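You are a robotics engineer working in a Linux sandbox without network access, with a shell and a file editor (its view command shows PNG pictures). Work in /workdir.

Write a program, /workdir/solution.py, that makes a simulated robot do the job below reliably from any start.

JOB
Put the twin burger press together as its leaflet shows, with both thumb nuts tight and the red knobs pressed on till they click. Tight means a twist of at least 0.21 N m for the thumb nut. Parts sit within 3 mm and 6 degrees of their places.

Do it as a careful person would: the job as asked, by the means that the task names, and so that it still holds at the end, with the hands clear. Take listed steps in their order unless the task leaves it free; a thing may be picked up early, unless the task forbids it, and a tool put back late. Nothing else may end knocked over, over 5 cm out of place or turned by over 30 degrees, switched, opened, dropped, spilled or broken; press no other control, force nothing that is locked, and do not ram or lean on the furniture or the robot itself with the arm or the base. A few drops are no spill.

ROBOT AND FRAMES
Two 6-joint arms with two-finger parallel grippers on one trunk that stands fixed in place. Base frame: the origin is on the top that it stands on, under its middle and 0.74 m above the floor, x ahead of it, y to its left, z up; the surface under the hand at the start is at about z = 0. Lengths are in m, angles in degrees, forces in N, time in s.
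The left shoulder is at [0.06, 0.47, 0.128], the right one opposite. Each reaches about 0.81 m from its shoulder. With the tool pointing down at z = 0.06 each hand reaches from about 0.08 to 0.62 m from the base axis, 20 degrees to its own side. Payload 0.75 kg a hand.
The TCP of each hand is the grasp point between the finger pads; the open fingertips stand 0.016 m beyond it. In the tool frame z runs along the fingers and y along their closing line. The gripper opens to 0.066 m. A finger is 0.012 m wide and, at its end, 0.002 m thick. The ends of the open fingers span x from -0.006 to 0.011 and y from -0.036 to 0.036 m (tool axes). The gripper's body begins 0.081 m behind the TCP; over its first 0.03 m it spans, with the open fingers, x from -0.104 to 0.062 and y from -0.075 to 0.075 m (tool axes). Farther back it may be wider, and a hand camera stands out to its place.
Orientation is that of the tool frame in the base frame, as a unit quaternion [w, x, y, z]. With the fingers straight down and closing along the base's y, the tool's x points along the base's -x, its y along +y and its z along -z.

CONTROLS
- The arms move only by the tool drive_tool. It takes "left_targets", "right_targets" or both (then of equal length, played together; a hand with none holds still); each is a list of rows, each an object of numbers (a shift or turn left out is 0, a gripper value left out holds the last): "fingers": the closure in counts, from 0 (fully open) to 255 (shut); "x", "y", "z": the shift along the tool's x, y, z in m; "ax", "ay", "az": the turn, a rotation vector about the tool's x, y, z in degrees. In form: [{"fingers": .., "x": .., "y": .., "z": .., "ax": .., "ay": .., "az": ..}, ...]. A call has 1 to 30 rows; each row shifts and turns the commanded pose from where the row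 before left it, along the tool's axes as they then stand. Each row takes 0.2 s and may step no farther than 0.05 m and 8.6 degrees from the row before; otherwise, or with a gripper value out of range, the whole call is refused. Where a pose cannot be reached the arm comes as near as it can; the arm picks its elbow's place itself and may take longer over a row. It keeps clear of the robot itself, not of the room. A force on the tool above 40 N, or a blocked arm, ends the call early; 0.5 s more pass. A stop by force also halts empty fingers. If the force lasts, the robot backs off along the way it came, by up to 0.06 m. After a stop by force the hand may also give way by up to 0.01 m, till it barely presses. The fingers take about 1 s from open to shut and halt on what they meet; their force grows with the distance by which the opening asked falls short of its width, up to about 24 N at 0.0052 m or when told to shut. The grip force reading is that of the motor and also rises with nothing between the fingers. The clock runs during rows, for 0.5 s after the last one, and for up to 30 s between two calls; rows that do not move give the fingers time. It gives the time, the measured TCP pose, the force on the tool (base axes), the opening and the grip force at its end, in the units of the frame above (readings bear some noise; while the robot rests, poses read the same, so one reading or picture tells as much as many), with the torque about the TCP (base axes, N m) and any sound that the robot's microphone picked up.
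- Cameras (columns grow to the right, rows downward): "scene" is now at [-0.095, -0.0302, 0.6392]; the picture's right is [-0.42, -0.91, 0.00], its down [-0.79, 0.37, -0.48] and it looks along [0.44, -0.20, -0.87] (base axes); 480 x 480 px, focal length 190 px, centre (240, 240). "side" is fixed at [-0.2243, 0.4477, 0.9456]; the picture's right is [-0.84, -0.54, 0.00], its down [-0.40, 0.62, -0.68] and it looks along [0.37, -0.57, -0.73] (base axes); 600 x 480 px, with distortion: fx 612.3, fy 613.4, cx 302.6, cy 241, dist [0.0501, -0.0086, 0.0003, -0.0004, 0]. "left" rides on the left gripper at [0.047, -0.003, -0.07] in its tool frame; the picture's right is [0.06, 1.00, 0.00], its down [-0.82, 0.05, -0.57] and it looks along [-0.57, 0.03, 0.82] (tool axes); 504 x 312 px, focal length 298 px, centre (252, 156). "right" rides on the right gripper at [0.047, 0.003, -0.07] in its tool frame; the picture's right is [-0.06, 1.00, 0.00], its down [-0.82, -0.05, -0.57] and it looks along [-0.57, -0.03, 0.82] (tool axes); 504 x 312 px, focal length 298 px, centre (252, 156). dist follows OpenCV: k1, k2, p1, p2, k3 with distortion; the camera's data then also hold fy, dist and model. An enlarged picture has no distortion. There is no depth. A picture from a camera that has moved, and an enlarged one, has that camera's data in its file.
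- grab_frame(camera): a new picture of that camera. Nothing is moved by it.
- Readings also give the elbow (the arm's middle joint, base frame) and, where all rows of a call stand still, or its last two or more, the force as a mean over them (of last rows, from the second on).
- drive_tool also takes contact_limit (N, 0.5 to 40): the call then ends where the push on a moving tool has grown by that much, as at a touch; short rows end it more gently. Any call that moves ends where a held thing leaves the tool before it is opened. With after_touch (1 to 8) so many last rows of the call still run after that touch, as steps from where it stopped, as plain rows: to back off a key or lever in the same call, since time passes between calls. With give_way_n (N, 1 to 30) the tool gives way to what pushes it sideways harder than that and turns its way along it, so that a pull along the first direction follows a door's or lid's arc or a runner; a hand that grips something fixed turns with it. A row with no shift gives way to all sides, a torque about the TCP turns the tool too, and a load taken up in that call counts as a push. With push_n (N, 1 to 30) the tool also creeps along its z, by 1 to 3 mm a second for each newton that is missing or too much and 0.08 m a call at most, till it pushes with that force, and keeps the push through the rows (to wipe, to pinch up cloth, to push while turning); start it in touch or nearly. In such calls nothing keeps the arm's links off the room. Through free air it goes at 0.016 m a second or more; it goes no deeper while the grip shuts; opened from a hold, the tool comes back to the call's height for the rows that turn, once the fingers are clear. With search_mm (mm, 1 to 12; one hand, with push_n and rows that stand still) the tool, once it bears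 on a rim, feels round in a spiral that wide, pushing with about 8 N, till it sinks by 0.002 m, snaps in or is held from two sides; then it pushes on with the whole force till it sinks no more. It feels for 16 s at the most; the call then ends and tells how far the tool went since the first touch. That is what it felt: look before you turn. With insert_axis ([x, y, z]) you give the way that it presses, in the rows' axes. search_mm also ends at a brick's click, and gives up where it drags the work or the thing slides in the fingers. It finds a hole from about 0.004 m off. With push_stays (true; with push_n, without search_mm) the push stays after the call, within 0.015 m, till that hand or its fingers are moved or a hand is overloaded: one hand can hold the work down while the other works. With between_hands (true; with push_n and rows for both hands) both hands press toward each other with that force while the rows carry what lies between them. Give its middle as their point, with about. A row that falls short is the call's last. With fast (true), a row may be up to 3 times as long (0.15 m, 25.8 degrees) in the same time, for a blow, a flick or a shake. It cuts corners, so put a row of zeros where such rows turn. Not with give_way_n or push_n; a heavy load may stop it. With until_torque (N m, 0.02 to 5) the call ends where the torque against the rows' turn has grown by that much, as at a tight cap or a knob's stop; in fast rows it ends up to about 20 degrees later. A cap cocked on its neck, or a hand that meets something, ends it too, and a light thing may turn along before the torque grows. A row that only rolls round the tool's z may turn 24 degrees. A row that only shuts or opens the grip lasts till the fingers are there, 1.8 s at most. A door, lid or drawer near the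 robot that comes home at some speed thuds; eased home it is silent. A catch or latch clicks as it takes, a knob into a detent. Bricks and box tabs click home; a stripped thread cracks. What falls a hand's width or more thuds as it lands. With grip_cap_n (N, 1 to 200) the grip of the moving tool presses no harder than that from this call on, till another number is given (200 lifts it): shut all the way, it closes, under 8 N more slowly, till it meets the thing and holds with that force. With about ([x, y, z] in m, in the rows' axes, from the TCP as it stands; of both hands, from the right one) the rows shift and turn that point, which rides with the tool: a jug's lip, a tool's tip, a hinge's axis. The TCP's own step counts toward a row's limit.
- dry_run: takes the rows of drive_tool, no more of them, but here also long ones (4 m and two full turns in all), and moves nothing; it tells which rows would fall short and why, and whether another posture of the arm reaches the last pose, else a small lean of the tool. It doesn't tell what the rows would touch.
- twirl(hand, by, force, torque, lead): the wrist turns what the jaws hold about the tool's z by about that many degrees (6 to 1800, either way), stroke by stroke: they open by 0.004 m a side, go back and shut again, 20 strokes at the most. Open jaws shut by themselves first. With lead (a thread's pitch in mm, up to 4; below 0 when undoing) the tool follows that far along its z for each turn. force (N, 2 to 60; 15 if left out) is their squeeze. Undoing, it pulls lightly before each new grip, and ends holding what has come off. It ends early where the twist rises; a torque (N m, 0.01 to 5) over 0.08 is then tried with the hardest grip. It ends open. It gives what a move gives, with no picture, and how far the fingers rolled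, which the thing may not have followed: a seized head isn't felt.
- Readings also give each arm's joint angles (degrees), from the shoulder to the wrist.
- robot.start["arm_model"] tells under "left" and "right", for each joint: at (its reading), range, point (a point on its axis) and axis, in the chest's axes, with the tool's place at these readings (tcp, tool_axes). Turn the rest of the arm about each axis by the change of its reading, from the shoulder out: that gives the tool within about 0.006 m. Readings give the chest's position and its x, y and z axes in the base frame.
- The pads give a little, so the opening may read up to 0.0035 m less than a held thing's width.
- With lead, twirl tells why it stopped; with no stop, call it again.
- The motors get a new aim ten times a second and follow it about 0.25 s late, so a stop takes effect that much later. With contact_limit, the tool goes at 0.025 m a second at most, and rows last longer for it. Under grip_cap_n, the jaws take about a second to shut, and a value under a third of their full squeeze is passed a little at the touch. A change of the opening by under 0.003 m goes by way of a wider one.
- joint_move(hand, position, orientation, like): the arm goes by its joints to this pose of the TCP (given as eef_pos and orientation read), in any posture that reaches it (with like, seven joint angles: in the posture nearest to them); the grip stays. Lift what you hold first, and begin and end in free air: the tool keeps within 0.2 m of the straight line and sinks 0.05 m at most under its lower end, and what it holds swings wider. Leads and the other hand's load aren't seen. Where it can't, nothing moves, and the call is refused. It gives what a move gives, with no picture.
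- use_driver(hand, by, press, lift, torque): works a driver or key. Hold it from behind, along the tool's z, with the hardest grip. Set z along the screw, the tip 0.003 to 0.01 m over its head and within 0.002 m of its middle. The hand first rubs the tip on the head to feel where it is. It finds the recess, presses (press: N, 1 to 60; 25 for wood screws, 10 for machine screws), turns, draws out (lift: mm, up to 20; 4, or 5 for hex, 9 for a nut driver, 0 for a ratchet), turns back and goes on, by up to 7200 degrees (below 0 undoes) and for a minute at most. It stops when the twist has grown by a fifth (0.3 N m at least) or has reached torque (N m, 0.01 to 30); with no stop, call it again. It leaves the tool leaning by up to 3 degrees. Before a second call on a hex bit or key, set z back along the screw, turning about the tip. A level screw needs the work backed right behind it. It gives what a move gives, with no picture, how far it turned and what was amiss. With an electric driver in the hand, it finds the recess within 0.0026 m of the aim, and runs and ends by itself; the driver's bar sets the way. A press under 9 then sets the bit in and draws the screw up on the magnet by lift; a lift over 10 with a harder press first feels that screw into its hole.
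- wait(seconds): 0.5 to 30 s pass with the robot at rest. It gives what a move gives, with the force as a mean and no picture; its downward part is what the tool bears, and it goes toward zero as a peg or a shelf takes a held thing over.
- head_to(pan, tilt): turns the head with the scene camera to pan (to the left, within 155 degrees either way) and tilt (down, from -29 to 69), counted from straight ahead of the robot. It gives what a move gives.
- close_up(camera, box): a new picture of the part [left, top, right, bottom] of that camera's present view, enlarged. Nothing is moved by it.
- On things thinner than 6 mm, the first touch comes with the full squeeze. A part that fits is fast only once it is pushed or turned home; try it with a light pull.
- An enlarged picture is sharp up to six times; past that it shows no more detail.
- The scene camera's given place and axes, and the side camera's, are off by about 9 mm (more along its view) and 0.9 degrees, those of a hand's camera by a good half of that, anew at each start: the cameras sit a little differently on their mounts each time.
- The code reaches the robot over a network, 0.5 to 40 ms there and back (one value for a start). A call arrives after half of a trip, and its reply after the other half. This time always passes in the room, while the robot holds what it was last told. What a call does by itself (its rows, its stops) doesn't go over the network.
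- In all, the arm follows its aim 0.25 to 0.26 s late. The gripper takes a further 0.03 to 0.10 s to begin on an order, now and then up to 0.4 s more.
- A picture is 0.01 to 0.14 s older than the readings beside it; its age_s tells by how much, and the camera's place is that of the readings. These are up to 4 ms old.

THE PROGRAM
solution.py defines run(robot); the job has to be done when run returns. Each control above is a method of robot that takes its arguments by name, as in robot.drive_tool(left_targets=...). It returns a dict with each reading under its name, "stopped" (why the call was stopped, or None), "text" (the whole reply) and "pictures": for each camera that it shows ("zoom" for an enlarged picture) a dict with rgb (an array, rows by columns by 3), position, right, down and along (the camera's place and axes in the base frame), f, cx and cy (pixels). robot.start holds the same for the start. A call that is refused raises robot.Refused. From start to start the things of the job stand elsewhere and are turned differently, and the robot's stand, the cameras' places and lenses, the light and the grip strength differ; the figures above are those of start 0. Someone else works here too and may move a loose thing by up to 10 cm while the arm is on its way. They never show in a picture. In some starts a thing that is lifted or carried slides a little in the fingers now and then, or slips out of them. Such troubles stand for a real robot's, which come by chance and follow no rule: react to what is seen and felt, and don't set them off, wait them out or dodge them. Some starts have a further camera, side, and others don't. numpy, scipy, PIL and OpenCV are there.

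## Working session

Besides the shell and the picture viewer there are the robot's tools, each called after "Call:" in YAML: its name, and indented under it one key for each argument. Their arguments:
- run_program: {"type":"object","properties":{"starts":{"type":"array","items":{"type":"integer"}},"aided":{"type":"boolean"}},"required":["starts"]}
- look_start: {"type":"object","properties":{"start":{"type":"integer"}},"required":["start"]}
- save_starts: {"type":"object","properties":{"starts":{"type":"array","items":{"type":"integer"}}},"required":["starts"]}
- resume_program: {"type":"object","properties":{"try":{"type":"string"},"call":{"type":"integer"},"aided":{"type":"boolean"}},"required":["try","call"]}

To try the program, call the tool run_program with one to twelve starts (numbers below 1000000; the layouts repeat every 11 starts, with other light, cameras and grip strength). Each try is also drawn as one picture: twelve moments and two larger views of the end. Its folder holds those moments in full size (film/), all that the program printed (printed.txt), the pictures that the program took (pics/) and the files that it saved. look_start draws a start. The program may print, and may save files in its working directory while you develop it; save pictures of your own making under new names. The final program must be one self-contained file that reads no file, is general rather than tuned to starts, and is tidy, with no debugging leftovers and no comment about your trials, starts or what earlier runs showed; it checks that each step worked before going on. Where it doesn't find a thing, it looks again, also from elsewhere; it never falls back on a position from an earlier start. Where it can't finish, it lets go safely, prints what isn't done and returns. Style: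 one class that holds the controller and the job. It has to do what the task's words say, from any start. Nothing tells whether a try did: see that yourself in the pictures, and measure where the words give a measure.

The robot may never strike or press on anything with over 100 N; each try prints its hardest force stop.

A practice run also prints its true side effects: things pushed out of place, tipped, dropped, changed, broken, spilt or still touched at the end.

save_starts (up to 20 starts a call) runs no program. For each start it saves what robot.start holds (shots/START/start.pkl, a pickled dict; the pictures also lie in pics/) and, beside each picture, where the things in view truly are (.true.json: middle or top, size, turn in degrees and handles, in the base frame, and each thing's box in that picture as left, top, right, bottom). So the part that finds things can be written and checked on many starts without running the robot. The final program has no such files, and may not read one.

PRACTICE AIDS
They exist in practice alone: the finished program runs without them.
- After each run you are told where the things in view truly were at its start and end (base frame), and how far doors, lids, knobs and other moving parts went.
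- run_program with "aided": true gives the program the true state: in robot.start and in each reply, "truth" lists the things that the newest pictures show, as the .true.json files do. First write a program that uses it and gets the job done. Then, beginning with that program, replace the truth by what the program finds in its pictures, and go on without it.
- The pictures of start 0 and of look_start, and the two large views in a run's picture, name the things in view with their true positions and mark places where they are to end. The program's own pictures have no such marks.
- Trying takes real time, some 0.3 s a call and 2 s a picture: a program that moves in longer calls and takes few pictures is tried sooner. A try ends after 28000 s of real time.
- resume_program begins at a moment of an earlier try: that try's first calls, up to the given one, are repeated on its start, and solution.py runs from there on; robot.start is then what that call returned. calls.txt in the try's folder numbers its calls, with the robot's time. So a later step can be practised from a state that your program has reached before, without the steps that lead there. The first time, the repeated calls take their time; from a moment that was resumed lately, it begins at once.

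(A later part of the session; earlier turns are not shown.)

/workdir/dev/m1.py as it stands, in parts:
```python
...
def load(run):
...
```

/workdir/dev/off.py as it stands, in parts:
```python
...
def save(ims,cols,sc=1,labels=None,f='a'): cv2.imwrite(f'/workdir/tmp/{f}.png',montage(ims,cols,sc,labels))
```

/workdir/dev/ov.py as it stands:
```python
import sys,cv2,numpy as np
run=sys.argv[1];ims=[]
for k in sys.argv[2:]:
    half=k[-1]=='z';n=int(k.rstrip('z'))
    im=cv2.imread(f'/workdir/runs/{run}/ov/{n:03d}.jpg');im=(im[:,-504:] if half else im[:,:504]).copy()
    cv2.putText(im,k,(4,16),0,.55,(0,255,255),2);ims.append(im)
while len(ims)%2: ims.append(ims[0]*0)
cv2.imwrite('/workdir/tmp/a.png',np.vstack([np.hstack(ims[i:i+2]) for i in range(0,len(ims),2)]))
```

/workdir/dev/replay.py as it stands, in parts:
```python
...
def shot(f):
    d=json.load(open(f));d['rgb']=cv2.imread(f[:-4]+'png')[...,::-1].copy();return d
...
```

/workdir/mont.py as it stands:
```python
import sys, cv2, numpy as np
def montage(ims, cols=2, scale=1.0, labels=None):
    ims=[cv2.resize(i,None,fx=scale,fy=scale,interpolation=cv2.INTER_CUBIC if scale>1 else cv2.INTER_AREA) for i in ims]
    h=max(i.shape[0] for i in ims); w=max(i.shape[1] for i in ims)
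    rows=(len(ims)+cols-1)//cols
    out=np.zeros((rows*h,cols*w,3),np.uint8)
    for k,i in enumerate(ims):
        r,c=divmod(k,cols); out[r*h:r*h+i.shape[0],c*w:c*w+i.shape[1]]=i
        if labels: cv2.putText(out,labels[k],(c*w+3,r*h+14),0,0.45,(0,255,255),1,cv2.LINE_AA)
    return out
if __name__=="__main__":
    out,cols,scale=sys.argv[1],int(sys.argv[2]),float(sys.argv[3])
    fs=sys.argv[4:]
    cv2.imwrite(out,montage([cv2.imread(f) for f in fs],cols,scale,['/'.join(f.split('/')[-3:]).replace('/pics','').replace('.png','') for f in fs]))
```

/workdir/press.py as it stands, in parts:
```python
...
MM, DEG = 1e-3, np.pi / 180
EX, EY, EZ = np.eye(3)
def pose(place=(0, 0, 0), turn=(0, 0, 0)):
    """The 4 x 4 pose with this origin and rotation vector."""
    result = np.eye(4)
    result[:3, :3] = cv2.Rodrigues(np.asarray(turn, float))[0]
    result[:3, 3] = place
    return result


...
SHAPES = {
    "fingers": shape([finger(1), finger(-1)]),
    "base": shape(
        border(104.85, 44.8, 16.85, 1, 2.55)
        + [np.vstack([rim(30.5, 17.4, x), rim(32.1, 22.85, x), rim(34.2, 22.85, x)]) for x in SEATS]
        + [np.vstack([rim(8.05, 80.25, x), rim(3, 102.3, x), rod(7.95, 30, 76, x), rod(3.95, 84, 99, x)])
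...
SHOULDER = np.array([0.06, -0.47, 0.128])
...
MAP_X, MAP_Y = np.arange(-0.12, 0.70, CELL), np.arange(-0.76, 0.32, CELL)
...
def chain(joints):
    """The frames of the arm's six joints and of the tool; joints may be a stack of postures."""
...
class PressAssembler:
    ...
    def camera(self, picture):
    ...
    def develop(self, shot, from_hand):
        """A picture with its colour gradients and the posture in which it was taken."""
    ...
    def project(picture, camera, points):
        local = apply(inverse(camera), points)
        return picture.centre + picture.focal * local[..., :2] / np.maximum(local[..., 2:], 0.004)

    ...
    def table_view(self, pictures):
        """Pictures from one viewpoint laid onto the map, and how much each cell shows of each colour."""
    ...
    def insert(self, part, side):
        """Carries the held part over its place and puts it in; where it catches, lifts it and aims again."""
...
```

View /workdir/runs/027_start55/film.png

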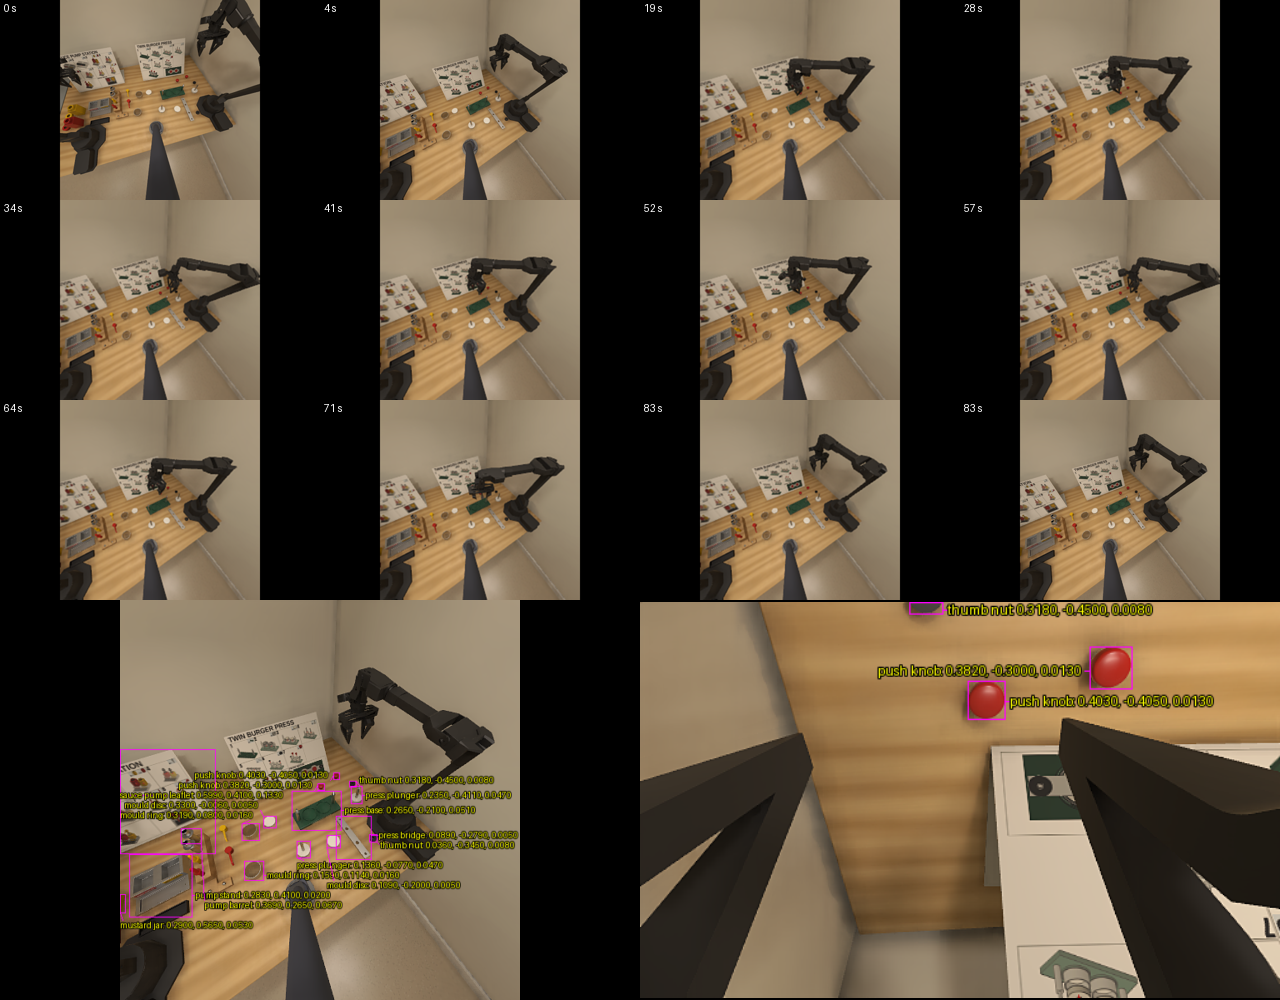

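```bash
cd /workdir && for n in $(seq 33 43); do echo -n "$n: "; tail -1 runs/026_start$n/log.txt | sed -E 's/.*wall ([-0-9.]{6}).*/\1/' | tr '\n' ' '; m=$((n+11)); tail -1 runs/027_start$m/log.txt | sed -E 's/.*wall ([-0-9.]{6}).*/\1/' ; done; tail -1 runs/027_start55/log.txt; python3 - <<'EOF'
import pickle,sys,numpy as np
sys.path.insert(0,'/workdir')
from press import *
np.set_printoptions(suppress=True,precision=3)
raw=pickle.load(open('/workdir/runs/027_start55/raw.pkl','rb'))
for n,c,a,r in raw:
    if 'leant' in r['text']:
        q=np.array(r['right_joint angles'])[[0,1,3,4,5,6]]
        f=chain(q*DEG)
        print(n,q,r['right_elbow'],(f[1]@pose(.3*EZ))[:3,3],f[2][:3,3])
import glob
for f in sorted(glob.glob('/workdir/runs/02[67]*/raw.pkl')):
    raw=pickle.load(open(f,'rb'))
    ys=[(chain(np.array(r['right_joint angles'])[[0,1,3,4,5,6]]*DEG)[1]@pose(.3*EZ))[1,3] for n,c,a,r in raw if 'right_joint angles' in r]
    print(f.split('/')[-2],round(min(ys),3),sum('leant' in r['text'] for n,c,a,r in raw),end=' | ')
EOF
```

```text
33: -0.604 -0.590
34: -0.595 -0.601
35: -0.649 -0.647
36: -0.605 -0.595
37: -0.611 -0.601
38: -0.641 -0.640
39: -0.638 -0.655
40: -0.653 -0.650
41: -0.644 -0.637
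42: -0.602 -0.601
43: -0.614 -0.595
  73   82.9  errors [0. 0. 0. 0. 0. 0.] [ 7.   1.9 -2.1] wall -0.6175000000000057 real 86.49388694763184
29 [ 34.4 -28.3 122.1  10.3  76.1 -32.9] [-0.0141, -0.5209, 0.4199] [-0.057 -0.55   0.392] [-0.014 -0.521  0.42 ]
30 [ 34.4 -28.3 122.1  10.2  76.1 -32.9] [-0.0141, -0.5209, 0.4199] [-0.057 -0.55   0.392] [-0.014 -0.521  0.42 ]
50 [ 34.5 -28.2 121.7  10.1  76.6 -32.6] [-0.014, -0.521, 0.4209] [-0.057 -0.55   0.392] [-0.014 -0.521  0.421]
51 [ 34.5 -28.2 121.7  10.1  76.6 -32.6] [-0.014, -0.521, 0.4209] [-0.057 -0.55   0.392] [-0.014 -0.521  0.421]
71 [ 32.2 -29.5 126.7  11.8  72.8 -38.1] [-0.0212, -0.5211, 0.4179] [-0.065 -0.549  0.389] [-0.021 -0.521  0.418]
72 [ 32.2 -29.5 126.6  11.8  72.9 -38.1] [-0.0212, -0.5211, 0.4179] [-0.065 -0.549  0.389] [-0.021 -0.521  0.418]
026_start33 -0.544 0 | 026_start34 -0.528 0 | 026_start35 -0.579 0 | 026_start36 -0.542 0 | 026_start37 -0.554 2 | 026_start38 -0.576 0 | 026_start39 -0.574 0 | 026_start40 -0.541 0 | 026_start41 -0.584 0 | 026_start42 -0.53 0 | 026_start43 -0.558 2 | 027_start44 -0.527 0 | 027_start45 -0.535 0 | 027_start46 -0.576 0 | 027_start47 -0.541 0 | 027_start48 -0.537 0 | 027_start49 -0.554 0 | 027_start50 -0.59 0 | 027_start51 -0.543 0 | 027_start52 -0.578 0 | 027_start53 -0.544 0 | 027_start54 -0.532 0 | 027_start55 -0.55 6 | 
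```

```bash
cd /workdir && grep -n "do_step plunger" runs/027_start53/log.txt; awk '/do_step plunger -1/{f=1} f' runs/027_start53/log.txt | grep -v -E "choose|  move .* F \[[-0-9. ]*\]$" | cut -c1-230 | head -60
```

```text
230: 230  277.9  >> do_step plunger 1
367: 377  464.8  >> do_step plunger -1
 377  464.8  >> do_step plunger -1
 377  464.8   >> recover -1 None False
 379  467.6    grip 36 -> 36.0
 381  470.6    grip 66 -> 66.0
 381  470.6    >> search
 389  475.6     >> sweep
 392  479.0      fit#87 plunger NO 0.30 at [ 416.3 -296.3    0. ] d [0. 0. 0.] tilt [0. 0.] 
 404  494.6      fit#88 plunger NO 0.29 at [ 416.3 -298.9    0. ] d [0. 0. 0.] tilt [0. 0.] 
 416  512.4      fit#89 plunger NO 0.19 at [ 411.3 -293.8    0. ] d [0. 0. 0.] tilt [0. 0.] 
 422  520.0      fit#90 plunger NO 0.15 at [ 408.3 -278.5    0. ] d [0. 0. 0.] tilt [0. 0.] 
 428  528.0      fit#91 plunger NO 0.31 at [ 407.3 -295.3    0. ] d [0. 0. 0.] tilt [0. 0.] 
 437  542.0   >> recover -1 None True
 439  545.0    grip 78 -> 66.0
 441  547.6    grip 66 -> 66.0
 441  547.6    >> search
 450  557.1     >> sweep
 453  560.5      fit#92 plunger NO 0.34 at [ 416.5 -296.3    0. ] d [0. 0. 0.] tilt [0. 0.] 
 465  576.0      fit#93 plunger NO 0.29 at [ 415. -299.    0.] d [0. 0. 0.] tilt [0. 0.] 
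 477  593.8      fit#94 plunger NO 0.23 at [ 411.3 -293.7    0. ] d [0. 0. 0.] tilt [0. 0.] 
 483  601.6      fit#95 plunger NO 0.28 at [ 409.6 -279.8    0. ] d [0. 0. 0.] tilt [0. 0.] 
 489  609.6      fit#96 plunger NO 0.28 at [ 407.3 -295.1    0. ] d [0. 0. 0.] tilt [0. 0.] 
 498  623.7   >> recover -1 None False
 500  626.7    grip 78 -> 66.0
 502  629.4    grip 66 -> 66.0
 502  629.4    >> search
 511  638.9     >> sweep
 514  642.3      fit#97 plunger NO 0.30 at [ 417.9 -296.2    0. ] d [0. 0. 0.] tilt [0. 0.] 
 526  657.9      fit#98 plunger NO 0.32 at [ 416.5 -298.9    0. ] d [0. 0. 0.] tilt [0. 0.] 
 538  675.7      fit#99 plunger NO 0.22 at [ 411.4 -293.8    0. ] d [0. 0. 0.] tilt [0. 0.] 
 544  683.4      fit#100 plunger NO 0.24 at [ 406.7 -279.9    0. ] d [0. 0. 0.] tilt [0. 0.] 
 550  691.4      fit#101 plunger NO 0.29 at [ 407.2 -295.3    0. ] d [0. 0. 0.] tilt [0. 0.] 
 559  705.8   >> recover -1 None True
 561  708.8    grip 78 -> 66.0
 563  711.5    grip 66 -> 66.0
 563  711.5    >> search
 572  721.1     >> sweep
 575  724.6      fit#102 plunger NO 0.33 at [ 416.4 -297.6    0. ] d [0. 0. 0.] tilt [0. 0.] 
 575  724.6      fit#103 plunger NO 0.34 at [ 416.4 -296.2    0. ] d [0. 0. 0.] tilt [0. 0.] 
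 587  740.4      fit#104 plunger NO 0.32 at [ 416.4 -299.     0. ] d [0. 0. 0.] tilt [0. 0.] 
 599  758.2      fit#105 plunger NO 0.22 at [ 411.3 -293.7    0. ] d [0. 0. 0.] tilt [0. 0.] 
 605  765.8      fit#106 plunger NO 0.21 at [ 408.2 -278.4    0. ] d [0. 0. 0.] tilt [0. 0.] 
 611  773.8      fit#107 plunger NO 0.26 at [ 407.3 -295.1    0. ] d [0. 0. 0.] tilt [0. 0.] 
 620  787.9   >> recover -1 None False
 622  790.9    grip 78 -> 66.0
 624  793.6    grip 66 -> 66.0
 624  793.6    >> search
 633  803.1     >> sweep
 636  806.5      fit#108 plunger NO 0.35 at [ 417.8 -296.3    0. ] d [0. 0. 0.] tilt [0. 0.] 
 648  822.1      fit#109 plunger NO 0.32 at [ 416.4 -299.     0. ] d [0. 0. 0.] tilt [0. 0.] 
 660  839.9      fit#110 plunger NO 0.24 at [ 411.3 -293.8    0. ] d [0. 0. 0.] tilt [0. 0.] 
 666  847.6      fit#111 plunger NO 0.33 at [ 406.7 -278.6    0. ] d [0. 0. 0.] tilt [0. 0.] 
 672  855.6      fit#112 plunger NO 0.28 at [ 407.4 -295.2    0. ] d [0. 0. 0.] tilt [0. 0.] 
 681  869.6   >> recover -1 None True
 683  872.8    grip 78 -> 66.0
 685  875.4    grip 66 -> 66.0
 685  875.4    >> search
 694  884.9     >> sweep
 697  888.3      fit#113 plunger NO 0.35 at [ 417.9 -296.2    0. ] d [0. 0. 0.] tilt [0. 0.] 
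 709  903.9      fit#114 plunger NO 0.31 at [ 416.3 -298.7    0. ] d [0. 0. 0.] tilt [0. 0.] 
 721  921.8      fit#115 plunger NO 0.21 at [ 411.4 -293.7    0. ] d [0. 0. 0.] tilt [0. 0.] 
```

```bash
cd /workdir && cat dev/off.py; cat dev/r1.py | head -30; ls runs/027_start44/pics | head -24 | tr '\n' ' '; ls runs/027_start44/state; python3 - <<'EOF'
import pickle,sys,numpy as np
sys.path.insert(0,'/workdir')
from press import *
np.set_printoptions(suppress=True,precision=3)
for run in '026_start37','026_start43':
  raw=pickle.load(open(f'/workdir/runs/{run}/raw.pkl','rb'))
  for n,c,a,r in raw:
    if 'right_joint angles' not in r: continue
    q=np.array(r['right_joint angles'])[[0,1,3,4,5,6]]
    f=chain(q*DEG);y=(f[1]@pose(.3*EZ))[:3,3]
    if 'leant' in r['text'] or y[1]<-.545:
        print(run,n,q,y,[l for l in r['text'].split('\n') if 'leant' in l])
EOF
```

```text
import sys,pickle,glob,importlib,types
sys.path[:0]=['/workdir','/workdir/dev']
import numpy as np, cv2
from mont import montage
import lab
np.set_printoptions(suppress=True,linewidth=170,precision=2)
src=''.join(open(f).read() for f in sorted(glob.glob('/workdir/src/[a-z]_*.py')))
open('/workdir/press.py','w').write(src)
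from press import *
import press
NAMES={'press base':'base','press bridge':'bridge','mould ring':'ring','mould disc':'disc','press plunger':'plunger','thumb nut':'nut','push knob':'knob'}
def mk(st): return PressAssembler(types.SimpleNamespace(start=st,Refused=Exception))
def dev(A,p):
    A.reading=p['st'];q=A.develop(p,p['cam']=='right');q.tag=p['tag'];return q
def truth(run): return pickle.load(open(run+'/log.pkl','rb'))[0][2]
def tpose(t): return pose([*t['centre'][:2],0],[0,0,t['yaw']*DEG])
def overlay(A,p,things=None,sc=1):
    im=cv2.resize(p.rgb[...,::-1],None,fx=sc,fy=sc,interpolation=cv2.INTER_CUBIC);m=A.open_view(p)
    cs,_=cv2.findContours(m,cv2.RETR_LIST,cv2.CHAIN_APPROX_SIMPLE);cv2.drawContours(im,[(c*sc).astype(np.int32) for c in cs],-1,(255,200,0),1)
    for t in things or A.things:
        if t.pose is None: continue
        o=A.outline(p,t,m)
        if len(o.scale)<4: continue
        off,w=A.nearest_edges(p,o,.5*MM)
        for (a,b),k in zip((o.pixels+.5)*sc-.5,w): cv2.circle(im,(int(a*16),int(b*16)),14,(255,0,255) if k>.25 else (255,255,0),-1,cv2.LINE_AA,4)
    return im
def save(ims,cols,sc=1,labels=None,f='a'): cv2.imwrite(f'/workdir/tmp/{f}.png',montage(ims,cols,sc,labels))
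from off import *
import copy,time
st,pics=pickle.load(open('/workdir/runs/023_start23/views.pkl','rb'))
def fresh():
    A=PressAssembler.__new__(PressAssembler);A.__dict__.update(copy.deepcopy(st));return A
ims=[]
for sel in ([0],[1],[2],[3],[0,2],[1,3]):
    A=fresh();P=sum((pics[i] for i in sel),[])
    for step,o in A.fitted.items(): A.put(o,A.base,A.place_of(*step),SEATED)
    t=time.time();ok=A.follow_up(P,A.base,NUDGED,LYING);print(sel,ok,round(time.time()-t,1))
    for side in 1,-1:
        ring=A.fitted['ring',side];b=A.beliefs();c=A.covariance.copy();res=[]
        for doubt in SEATED,SLID,(3,3,5,1):
            A.put(ring,A.base,A.place_of('ring',side),doubt);sh,_=A.match(P,ring,(2.5+2*doubt[0])*MM)
            m=A.miss(ring,A.place_of('ring',side));res.append(f'{sh:.2f} {np.array(m)/[MM,MM,DEG]}');A.believe(b);A.covariance=c.copy()
        best=[]
        for a in np.arange(8)*np.pi/4:
            d=np.array([np.cos(a),np.sin(a),0])
            A.put(ring,A.base,A.place_of('ring',side)@pose(0.0015*d+0.003*EZ,np.cross(d,EZ)*5.7*DEG),(1,1,2,0));sh,_=A.match(P,ring,4.5*MM)
            best.append((sh,np.array(A.miss(ring,A.place_of('ring',side)))/[MM,MM,DEG]));A.believe(b);A.covariance=c.copy()
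        sh,m=max(best,key=lambda x:x[0]);print('   ',side,' | '.join(res),'| lip',f'{sh:.2f}',m)
    if len(sel)==1: ims.append(overlay(A,P[0],[A.base]))
save(ims,2)
000_left.json 000_left.png 000_right.json 000_right.png 000_scene.json 000_scene.png 000_side.json 000_side.png 003_scene.json 003_scene.png 004_zoom.json 004_zoom.png 005_zoom.json 005_zoom.png 006_zoom.json 006_zoom.png 007_zoom.json 007_zoom.png 008_zoom.json 008_zoom.png 009_zoom.json 009_zoom.png 012_right.json 012_right.png 135.pkl
173.pkl
215.pkl
272.pkl
322.pkl
398.pkl
48.pkl
585.pkl
729.pkl
773.pkl
92.pkl
026_start37 30 [ 35.  -26.7 124.7  19.4  76.6 -73.9] [-0.05  -0.547  0.396] ['the right upper arm leant on something, up to 15 N']
026_start37 34 [ 71.3  -7.6  99.6  -9.2  91.6 -63. ] [ 0.047 -0.508  0.425] ['the right upper arm leant on something, up to 36 N']
026_start37 256 [  61.7  -18.6  123.    10.7   92.  -158. ] [ 0.015 -0.554  0.412] []
026_start37 260 [  63.   -17.5  131.6   11.1   83.2 -157.7] [ 0.019 -0.55   0.414] []
026_start37 263 [  63.   -17.5  131.7   11.3   83.2 -157.9] [ 0.019 -0.55   0.414] []
026_start37 264 [  62.9  -17.8  132.1   11.3   82.2 -157.9] [ 0.018 -0.552  0.414] []
026_start37 265 [  63.1  -17.5  132.4   11.2   82.1 -158. ] [ 0.019 -0.55   0.414] []
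026_start37 266 [  63.   -17.3  132.4   11.2   81.7 -158. ] [ 0.019 -0.549  0.414] []
026_start37 267 [  63.6  -17.3  134.2   11.4   79.7 -157.5] [ 0.02  -0.55   0.414] []
026_start37 268 [  63.9  -16.6  135.6   11.7   77.8 -158.2] [ 0.022 -0.547  0.415] []
026_start37 269 [  64.   -16.5  137.5   11.5   75.9 -157.5] [ 0.023 -0.547  0.416] []
026_start37 270 [  64.1  -16.2  138.    11.8   74.7 -158. ] [ 0.023 -0.545  0.416] []
026_start37 271 [  64.1  -16.2  138.1   11.8   74.6 -158. ] [ 0.023 -0.545  0.416] []
026_start37 272 [  63.   -18.1  133.4   11.1   80.8 -158.1] [ 0.018 -0.553  0.413] []
026_start43 29 [ 54.2 -21.2 115.2  -0.6  75.9   0.4] [-0.003 -0.558  0.408] []
026_start43 123 [ 89.9 -14.6 134.9   4.6  64.6   2.6] [ 0.06  -0.546  0.418] []
026_start43 705 [ 37.6 -26.4 143.4   5.4  61.7  12.6] [-0.046 -0.551  0.397] ['the right upper arm leant on something, up to 18 N']
026_start43 709 [ 36.4 -20.5 148.3   4.9  50.5  12.1] [-0.025 -0.532  0.409] ['the right upper arm leant on something, up to 23 N']
```

```bash
cd /workdir && cat > dev/w1.py <<'EOF'
from off import *
import json,os
from replay import shot
def load(run,n=None):
    n=n or min(int(f[:-4]) for f in os.listdir(run+'/state'))
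    A=PressAssembler.__new__(PressAssembler);A.__dict__.update(pickle.load(open(f'{run}/state/{n}.pkl','rb')))
    for t in A.things: t.shape=SHAPES[t.kind]
    return A
def hand_pics(A,run):
    raw=pickle.load(open(run+'/raw.pkl','rb'))
    pics=sorted((f for f in glob.glob(run+'/pics/*.json') if not os.path.basename(f).startswith('000') and 'true' not in f),key=lambda f:int(os.path.basename(f).split('_')[0]))
    last=None
    for n,c,a,r in raw:
        if 'right_eef_pos' in r: last=r
        if c in('grab_frame','close_up'):
            f=pics.pop(0)
            def get(f=f,last=last,cam=a['camera']):
                A.reading=last;return A.develop(shot(f),cam=='right')
            yield n,c,a['camera'],get
if __name__=='__main__':
  ims=[]
  for run in sorted(glob.glob('/workdir/runs/02[67]_*'))[:-1]:
    A=load(run)
    p=[g for n,c,cam,g in hand_pics(A,run) if c=='grab_frame' and cam=='right'][1]()
    v=A.table_view([p])
    res=[]
    for lo,hi in (0.15,0.3),(0.3,0.45),(0.15,0.45):
        rows=(MAP_X>lo)&(MAP_X<hi)
        prof=v.wood[rows].sum(0)/np.maximum(v.covered[rows].sum(0),1)
        e=ndimage.gaussian_filter1d(prof,2,order=1)
        res.append(MAP_Y[(e*(abs(SHOULDER[1]-MAP_Y-.15)<.1)).argmax()])
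    print(run[-2:],int(run[-2:])%11,f'{A.wall+.015:.3f}',np.round(np.array(res)/MM))
    if len(ims)<6: ims+= [p.rgb[...,::-1]]
  save(ims,2)
EOF
cd dev && python3 w1.py
```

```text
33 0 -0.589 [-760. -589. -589.]
34 1 -0.580 [-760. -579. -579.]
35 2 -0.634 [-760. -634. -634.]
36 3 -0.591 [-760. -591. -591.]
37 4 -0.597 [-760. -594. -594.]
38 5 -0.627 [-760. -625. -625.]
39 6 -0.624 [-760. -624. -624.]
40 7 -0.639 [-760. -637. -637.]
41 8 -0.630 [-760. -630. -630.]
42 9 -0.588 [-760. -589. -589.]
43 10 -0.600 [-760. -603. -603.]
44 0 -0.576 [-760. -577. -577.]
45 1 -0.586 [-760. -585. -585.]
46 2 -0.633 [-760. -633. -633.]
47 3 -0.580 [-760. -583. -583.]
48 4 -0.586 [-760. -583. -583.]
49 5 -0.625 [-760. -627. -627.]
50 6 -0.640 [-760. -640. -640.]
51 7 -0.636 [-760. -634. -634.]
52 8 -0.622 [-760. -621. -621.]
53 9 -0.586 [-760. -586. -586.]
54 10 -0.580 [-760. -580. -580.]
```

View /workdir/tmp/a.png

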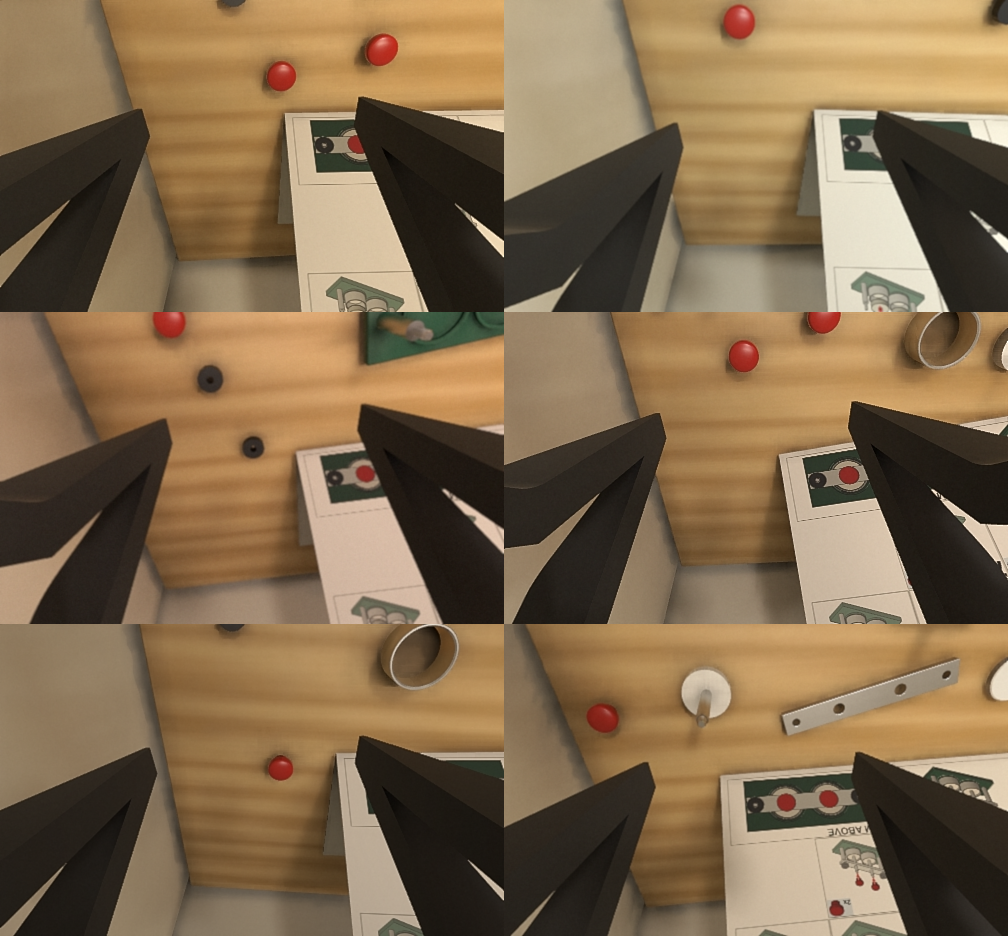

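```bash
cd /workdir && cat > dev/w2.py <<'EOF'
from w1 import *
from scipy import stats
def edge(A):
    view=A.table_view(A.first_survey)
    steps = ndimage.gaussian_filter(view.wood, (8, 2), order=(0, 1)) * (abs(SHOULDER[1] - MAP_Y - 0.15) < 0.1)
    rows = abs(MAP_X - 0.4) < 0.22
    ys=MAP_Y[steps[rows].argmax(1)];xs=MAP_X[rows]
    slope, offset = stats.siegelslopes(ys,xs)
    s2,o2=stats.theilslopes(ys,xs,method='joint')[:2]
    return f'{slope/DEG:5.1f} {(SHOULDER[1]-offset-slope*SHOULDER[0])/MM:5.0f} | {s2/DEG:5.1f} {(SHOULDER[1]-o2-s2*SHOULDER[0])/MM:5.0f} in {np.mean(abs(ys-offset-slope*xs)<.003):.2f}'
for run in sorted(glob.glob('/workdir/runs/02[67]_*'))[:-1]:
    A=load(run);a=edge(A);A.errors=A.errors*0
    print(run[-2:],int(run[-2:])%11,a,'   raw',edge(A))
EOF
cd dev && python3 w2.py
```

```text
33 0  -0.6   115 |  -0.7   115 in 1.00    raw  -0.0   133 |  -0.3   130 in 1.00
34 1   0.6   113 |   0.6   113 in 1.00    raw   0.0   103 |   0.0   103 in 1.00
35 2   0.0   164 |   0.0   164 in 1.00    raw  -0.0   169 |  -0.3   167 in 1.00
36 3  -0.9   115 |  -0.9   115 in 1.00    raw   0.0   127 |   0.0   127 in 1.00
37 4  -1.7   117 |  -1.7   117 in 1.00    raw  -1.3   124 |  -1.3   124 in 1.00
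38 5   0.0   157 |   0.0   157 in 0.97    raw   0.0   146 |   0.0   146 in 0.95
39 6   1.7   163 |   1.8   163 in 1.00    raw   0.0   157 |   0.0   157 in 1.00
40 7  -0.0   169 |   0.0   169 in 1.00    raw  -0.0   167 |   0.0   167 in 1.00
41 8   0.8   164 |   0.8   164 in 1.00    raw   0.5   161 |   0.6   161 in 1.00
42 9  -1.0   112 |  -1.1   112 in 0.94    raw   0.0   125 |   0.0   125 in 0.99
43 10  -1.9   119 |  -1.9   119 in 1.00    raw  -1.0   135 |  -1.0   135 in 1.00
44 0   0.9   111 |   0.9   111 in 1.00    raw   0.0    98 |   0.0    98 in 1.00
45 1   0.0   116 |   0.3   117 in 1.00    raw   0.0   119 |   0.0   119 in 1.00
46 2  -0.3   161 |  -0.3   161 in 1.00    raw   0.0   172 |  -0.3   169 in 1.00
47 3   0.6   114 |   0.6   114 in 1.00    raw   1.0   129 |   1.0   130 in 1.00
48 4   0.0   118 |   0.2   118 in 1.00    raw  -0.8   101 |  -0.9   100 in 1.00
49 5   0.4   158 |   0.5   158 in 1.00    raw  -0.4   136 |  -0.4   135 in 1.00
50 6  -0.6   167 |  -0.6   167 in 1.00    raw  -1.0   170 |  -1.0   170 in 1.00
51 7   0.0   166 |   0.0   166 in 1.00    raw  -0.5   157 |  -0.5   157 in 1.00
52 8   1.5   160 |   1.5   160 in 1.00    raw   0.0   137 |   0.0   137 in 1.00
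53 9  -0.0   116 |  -0.4   114 in 0.94    raw   0.6   138 |   0.6   138 in 0.99
54 10   1.3   117 |   1.3   117 in 1.00    raw   0.6   120 |   0.7   120 in 1.00
```

```bash
cd /workdir && sed -n 230,366p runs/027_start53/log.txt | grep -v -E "choose|fit#.* base|miss" | awk '/>> take/{f=1} f' | cut -c1-200 | grep -v -E "^ *[0-9]+ +[0-9.]+ +move [0-9]+ to .* F \[.*\]$" | head -64; echo; grep -n -E "^ *70[0-9] " runs/026_start43/log.txt | cut -c1-150 | head -14
```

```text
 235  282.6   >> take plunger
 236  284.3    grip 66 -> 66.0
 240  287.6    fit#63 plunger ok 0.91 at [ 221.5 -425.7    0. ] d [-0.4  1.7  0. ] tilt [0. 0.] 
 244  290.8    fit#64 plunger ok 0.90 at [ 221.5 -426.     0. ] d [ 0.  -0.2  0. ] tilt [0. 0.] 
 245  292.3    grip 30 -> 30.0
 252  303.7    grip 0 -> 10.8
 255  305.6    fit#65 plunger NO 0.46 0.49 0.48 at [ 221.9 -425.1   31.3] d [0. 0. 0.] tilt [-0.2 -0.3] in hand [ 2.8  0.  80.6] 0 
 255  305.6    !! take the plunger has slipped
 255  305.6   >> recover 1 plunger False
 257  309.8    >> search
 259  312.9   >> insert plunger 1
 264  319.2    fit#66 plunger NO 0.48 0.40 0.41 at [ 331.8 -236.5  116.4] d [0. 0. 0.] tilt [-0.1 -0.1] in hand [ 2.8  0.  80.6] 0 
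 264  319.2    !! insert the plunger has slipped
 264  319.2   >> recover 1 plunger True
 266  323.0    >> search
 267  325.7     CALL drive_tool {} stopped in row 11 (right hand): the held thing left the tool; the commanded pose is now the measured one tool [ 350.6 -325.   241.7] open 0.0
 267  325.7     !! search the arm stopped: stopped in row 11 (right hand): the held thing left the tool; the commanded pose is now the measured one
 267  325.7   >> recover 1 plunger False
 268  327.1    FORGET plunger
 269  328.2    grip 12 -> 12.0
 271  331.5    grip 66 -> 66.0
 271  331.5    >> seek_on_press plunger 1
 271  331.5    >> search
 279  335.1     >> sweep
 282  338.5      fit#67 plunger NO 0.30 at [ 416.3 -296.3    0. ] d [0. 0. 0.] tilt [0. 0.] 
 294  354.1      fit#68 plunger NO 0.30 at [ 416.4 -297.4    0. ] d [0. 0. 0.] tilt [0. 0.] 
 306  371.9      fit#69 plunger NO 0.20 at [ 411.4 -292.3    0. ] d [0. 0. 0.] tilt [0. 0.] 
 309  375.8      fit#70 plunger NO 0.13 at [ 400.2 -614.9    0. ] d [0. 0. 0.] tilt [0. 0.] 
 312  379.6      fit#71 plunger NO 0.33 at [ 406.8 -277.2    0. ] d [0. 0. 0.] tilt [0. 0.] 
 318  387.7      fit#72 plunger NO 0.29 at [ 407.2 -295.2    0. ] d [0. 0. 0.] tilt [0. 0.] 
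 327  401.6   >> take plunger
 328  403.4    grip 66 -> 66.0
 333  411.0    fit#73 plunger ok 0.91 at [ 388.5 -507.5   -0. ] d [-0.6  0.8 -0. ] tilt [-0.  0.] 
 337  414.0    fit#74 plunger ok 0.94 at [ 388.4 -507.5   -0. ] d [-0.1  0.   0. ] tilt [0. 0.] 
 338  415.7    grip 30 -> 30.0
 345  427.7    grip 0 -> 10.8
 348  429.6    fit#75 plunger ok 0.88 at [ 386.  -504.9   28. ] d [ 0.1 -0.2  0.2] tilt [ 0.6 -0. ] in hand [ 3.6 -0.2 81. ] 0 
 348  429.6   >> insert plunger 1
 354  438.8    fit#76 plunger ok 0.88 at [ 336.  -241.   115.9] d [0. 0. 0.] tilt [-0.7  0. ] in hand [ 3.6 -0.2 81. ] 0 
 358  442.5    fit#79 plunger ok 0.91 at [ 328.2 -238.4   59.4] d [ 0. -0.  0.] tilt [0.1 0.1] in hand [ 3.6 -0.2 81. ] 0 
 358  442.5    >> lower_in plunger 1
 372  459.2    fit#82 plunger ok 0.91 at [ 328.3 -240.3   27.6] d [ 0.  0. -0.] tilt [0.1 0.2] in hand [ 3.6 -0.2 81. ] 0 
 372  459.2   >> let_go plunger base
 374  462.0    grip 24 -> 24.0

722: 700  624.0   move 6 to [ 262.6 -177.4  135.4] err [ 0.  -0.5 -5. ] lag 1.2 F [ 0.2  0.2 -2.2]
723: 701  625.3   move 2 to [ 262.6 -177.4  135.4] err [-0.2  0.2 -0.5] lag 1.2 F [ 0.6  0.5 -2.1]
724: 702  625.3   fit#135 base ok 0.82 0.83 at [ 261.7 -181.3    0. ] d [-0.3  0.1  0. ] tilt [ 0.1 -0.2] yaw 85.7
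725: 702  625.3   fit#136 bridge ok 0.96 at [ 262.5 -181.8   80. ] d [ 0.6 -0.3 -0. ] tilt [ 0.2 -0.2] on base [-0.2 -0.5 80. ] 
726: 702  625.3   miss [ 0.6 -0.   0. ]
727: 702  625.3  >> do_step nut 1
728: 702  625.3   >> take nut
729: 703  626.9    grip 66 -> 65.5
730: 704  626.9    choose q [ 36.2 -16.  150.5  -0.   45.5   9.8] lean 0 room 1.21
731: 705  630.3    CALL drive_tool {} the right upper arm leant on something, up to 18 N tool [ 211.1 -355.3   85.8] open 0.0655
732: 705  630.3    move 12 to [ 212.4 -358.7   86. ] err [-1.3  3.3 -0.2] lag 1.6 F [ 4.   3.6 -1. ]
733: 707  630.3    fit#137 nut ok 0.97 at [ 208.8 -359.8    0. ] d [-0.8  0.2  0. ] tilt [0. 0.] 
734: 709  633.0    CALL drive_tool {} the right upper arm leant on something, up to 23 N tool [ 214.9 -359.2   44.3] open 0.0655
735: 709  633.0    move 7 to [ 211.5 -358.4   41. ] err [ 3.4 -0.8  3.3] lag 1.4 F [0.  0.  1.8]
```

View /workdir/runs/027_start53/film.png

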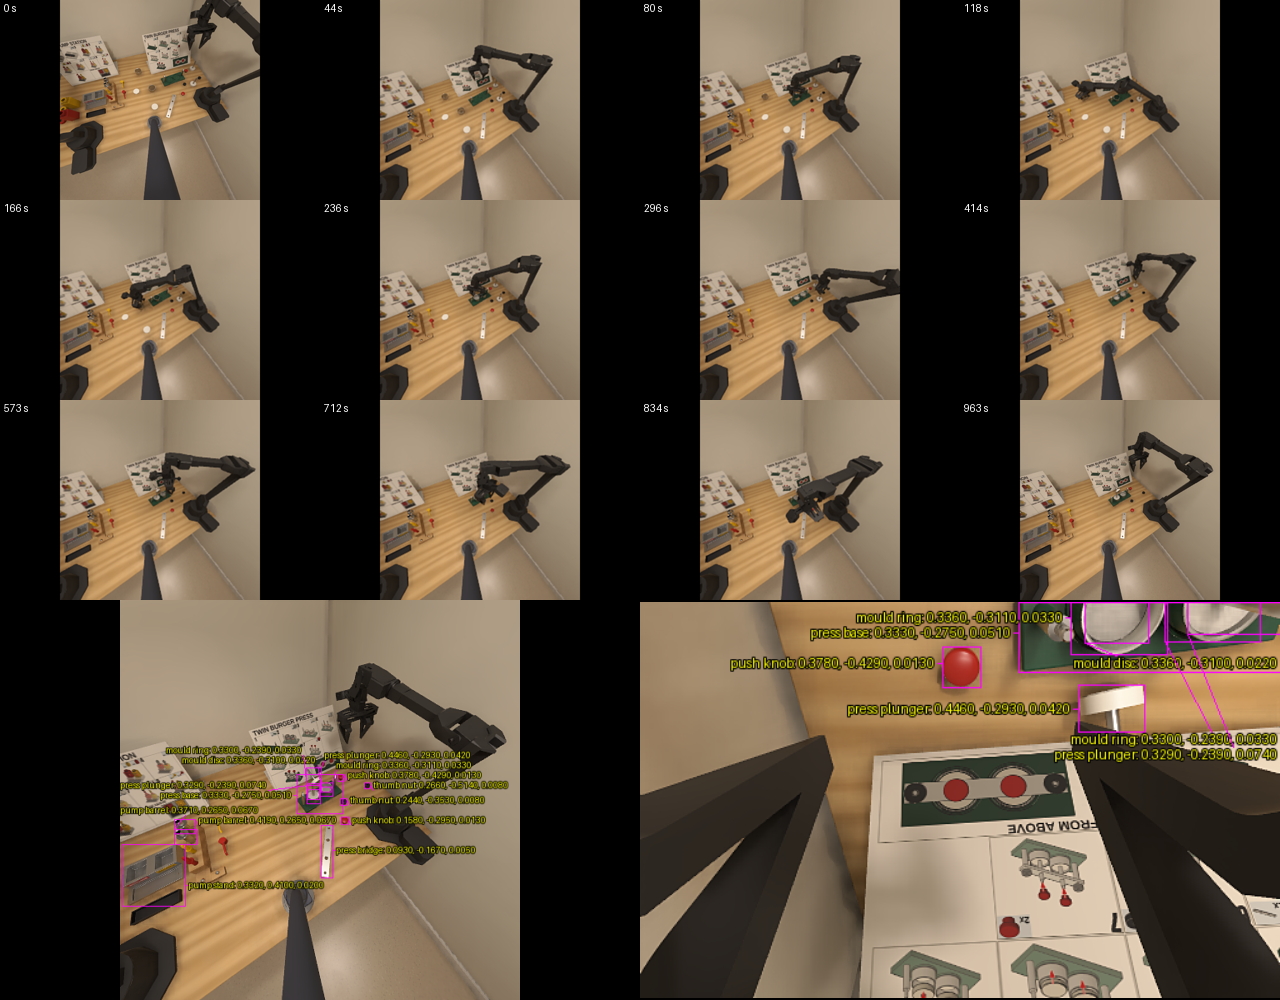

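```bash
cd /workdir && python3 - <<'EOF'
import pickle,numpy as np
for run,lo,hi in ('027_start53',251,268),:
    raw=pickle.load(open(f'/workdir/runs/{run}/raw.pkl','rb'))
    for n,c,a,r in raw:
        if lo<=n<=hi and 'right_eef_pos' in r: print(run,n,c,r['clock'],r['right_eef_pos'],r['right_grip_width'],r['right_gripper_force'],r.get('right_mean force'),r.get('heard'))
EOF
grep -n -B8 -A14 "has slipped" runs/027_start54/log.txt | grep -v choose | cut -c1-190 | head -30;  rm -f tmp/a.png; python3 dev/ov.py 027_start53 65 66 75 76
```

```text
027_start53 251 drive_tool 302.6 [0.2294, -0.4289, 0.0806] 0.03 0.0 [-0.11, -0.27, 1.24] None
027_start53 252 drive_tool 303.7 [0.2292, -0.4286, 0.0804] 0.0108 28.9 [-0.25, -0.45, 2.42] None
027_start53 253 drive_tool 305.6 [0.2294, -0.4283, 0.1117] 0.0069 29.1 [0.51, -0.12, -3.12] None
027_start53 256 drive_tool 307.5 [0.2297, -0.4281, 0.112] 0.0069 28.8 [0.83, -0.04, -3.08] None
027_start53 257 drive_tool 309.8 [0.2292, -0.4276, 0.1615] 0.0069 28.8 [0.55, 0.11, -2.91] None
027_start53 258 drive_tool 312.9 [0.3446, -0.4449, 0.2651] 0.0069 28.8 [-2.27, 0.06, -2.68] None
027_start53 261 drive_tool 319.2 [0.3363, -0.237, 0.1965] 0.0072 28.3 [-1.76, -1.36, -1.71] None
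027_start53 265 drive_tool 321.2 [0.3364, -0.2368, 0.1965] 0.0072 29.1 [-0.38, -0.86, -0.93] None
027_start53 266 drive_tool 323.0 [0.3349, -0.2377, 0.2142] 0.0072 29.1 [0.08, -0.14, -2.96] None
027_start53 267 drive_tool 325.7 [0.3546, -0.3244, 0.2413] 0.0 22.7 None None
027_start53 268 drive_tool 327.1 [0.3543, -0.3221, 0.2403] 0.0 22.6 [-1.46, -0.98, -0.86] None
349- 342  399.2    grip 30 -> 29.9
350- 343  400.8    move 3 to [ 318.2 -421.6  116. ] err [-0.2 -0.3 -0.2] lag 0.2 F [-0.  -0.6  1.9]
351- 344  402.8    move 5 to [ 318.2 -421.6  106.1] err [-1.1  0.5  0.1] lag 0.2 F [-0.2 -0.4  1.7]
352- 345  404.7    move 5 to [ 318.2 -421.6   96.5] err [1.2 0.3 0.5] lag 0.2 F [0.1 0.4 1.6]
353- 346  406.6    move 5 to [ 318.2 -421.6   87.3] err [ 0.2 -0.9 -1.1] lag 0.4 F [0.2 0.1 1.8]
354- 347  408.2    move 3 to [ 318.2 -421.6   82. ] err [-1.   0.   0.2] lag 0.4 F [ 0.3 -0.3  1.5]
355- 348  409.5    grip 0 -> 10.8
356- 349  411.5    move 5 to [ 317.5 -420.9  111.4] err [ 0.6  0.9 -0. ] lag 0.3 F [ 0.6  0.3 -1.6]
357: 351  411.5    !! take the plunger has slipped
358- 351  411.5   >> recover -1 plunger False
359- 352  412.3    CALL drive_tool {} stopped in row 1 (right hand): the held thing left the tool; the commanded pose is now the measured one tool [ 318.3 -419.9  111.6] open 0.0
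360- 352  412.3    !! recover the arm stopped: stopped in row 1 (right hand): the held thing left the tool; the commanded pose is now the measured one
361- 352  412.3   >> recover -1 plunger True
362- 353  413.6    FORGET plunger
363- 354  414.8    grip 12 -> 11.9
364- 355  417.3    move 8 to [ 318.2 -419.9  160. ] err [-0.2 -0.4 -1.8] lag 0.5 F [ 0.8 -0.1 -2.3]
365- 356  418.9    grip 66 -> 65.9
366- 356  418.9    >> seek_on_press plunger -1
367- 356  418.9    >> search
368- 357  421.5     move 8 to [ 340. -440.  270.] err [-0.9  1.2 -0.2] lag 0.3 F [-2.6 -0.2 -1.7]
369- 364  421.5     fit#93 plunger ok 0.83 at [ 311.6 -421.3   -0. ] d [ 3.3 -3.5 -0. ] tilt [0. 0.] 
370- 364  421.5   >> take plunger
371- 365  424.2    grip 66 -> 65.9
```

View /workdir/tmp/a.png

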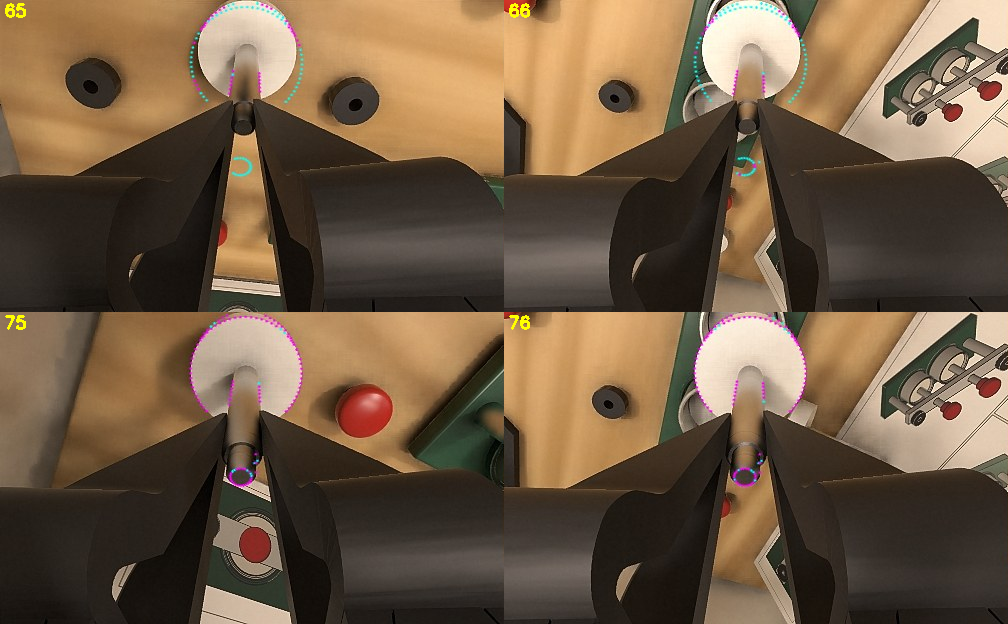

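```bash
cd /workdir && cat > dev/p1.py <<'EOF'
from w1 import *
run='/workdir/runs/027_start53';A=load(run,377)
ims=[]
for n,c,cam,g in hand_pics(A,run):
    if 389<n<437 and c=='grab_frame':
        p=g();px=A.project(p,A.camera(p)[0],np.array([[.43,-.295,.03]]))[0]
        if (px>40).all() and (px<p.size-40).all():
            x,y=np.clip(px.astype(int),[84,52],p.size-[84,52]);ims.append(cv2.resize(p.rgb[y-52:y+52,x-84:x+84,::-1],None,fx=2.5,fy=2.5,interpolation=cv2.INTER_CUBIC))
save(ims[:6],3)
EOF
cd dev && python3 p1.py
```

```text
(no output)
```

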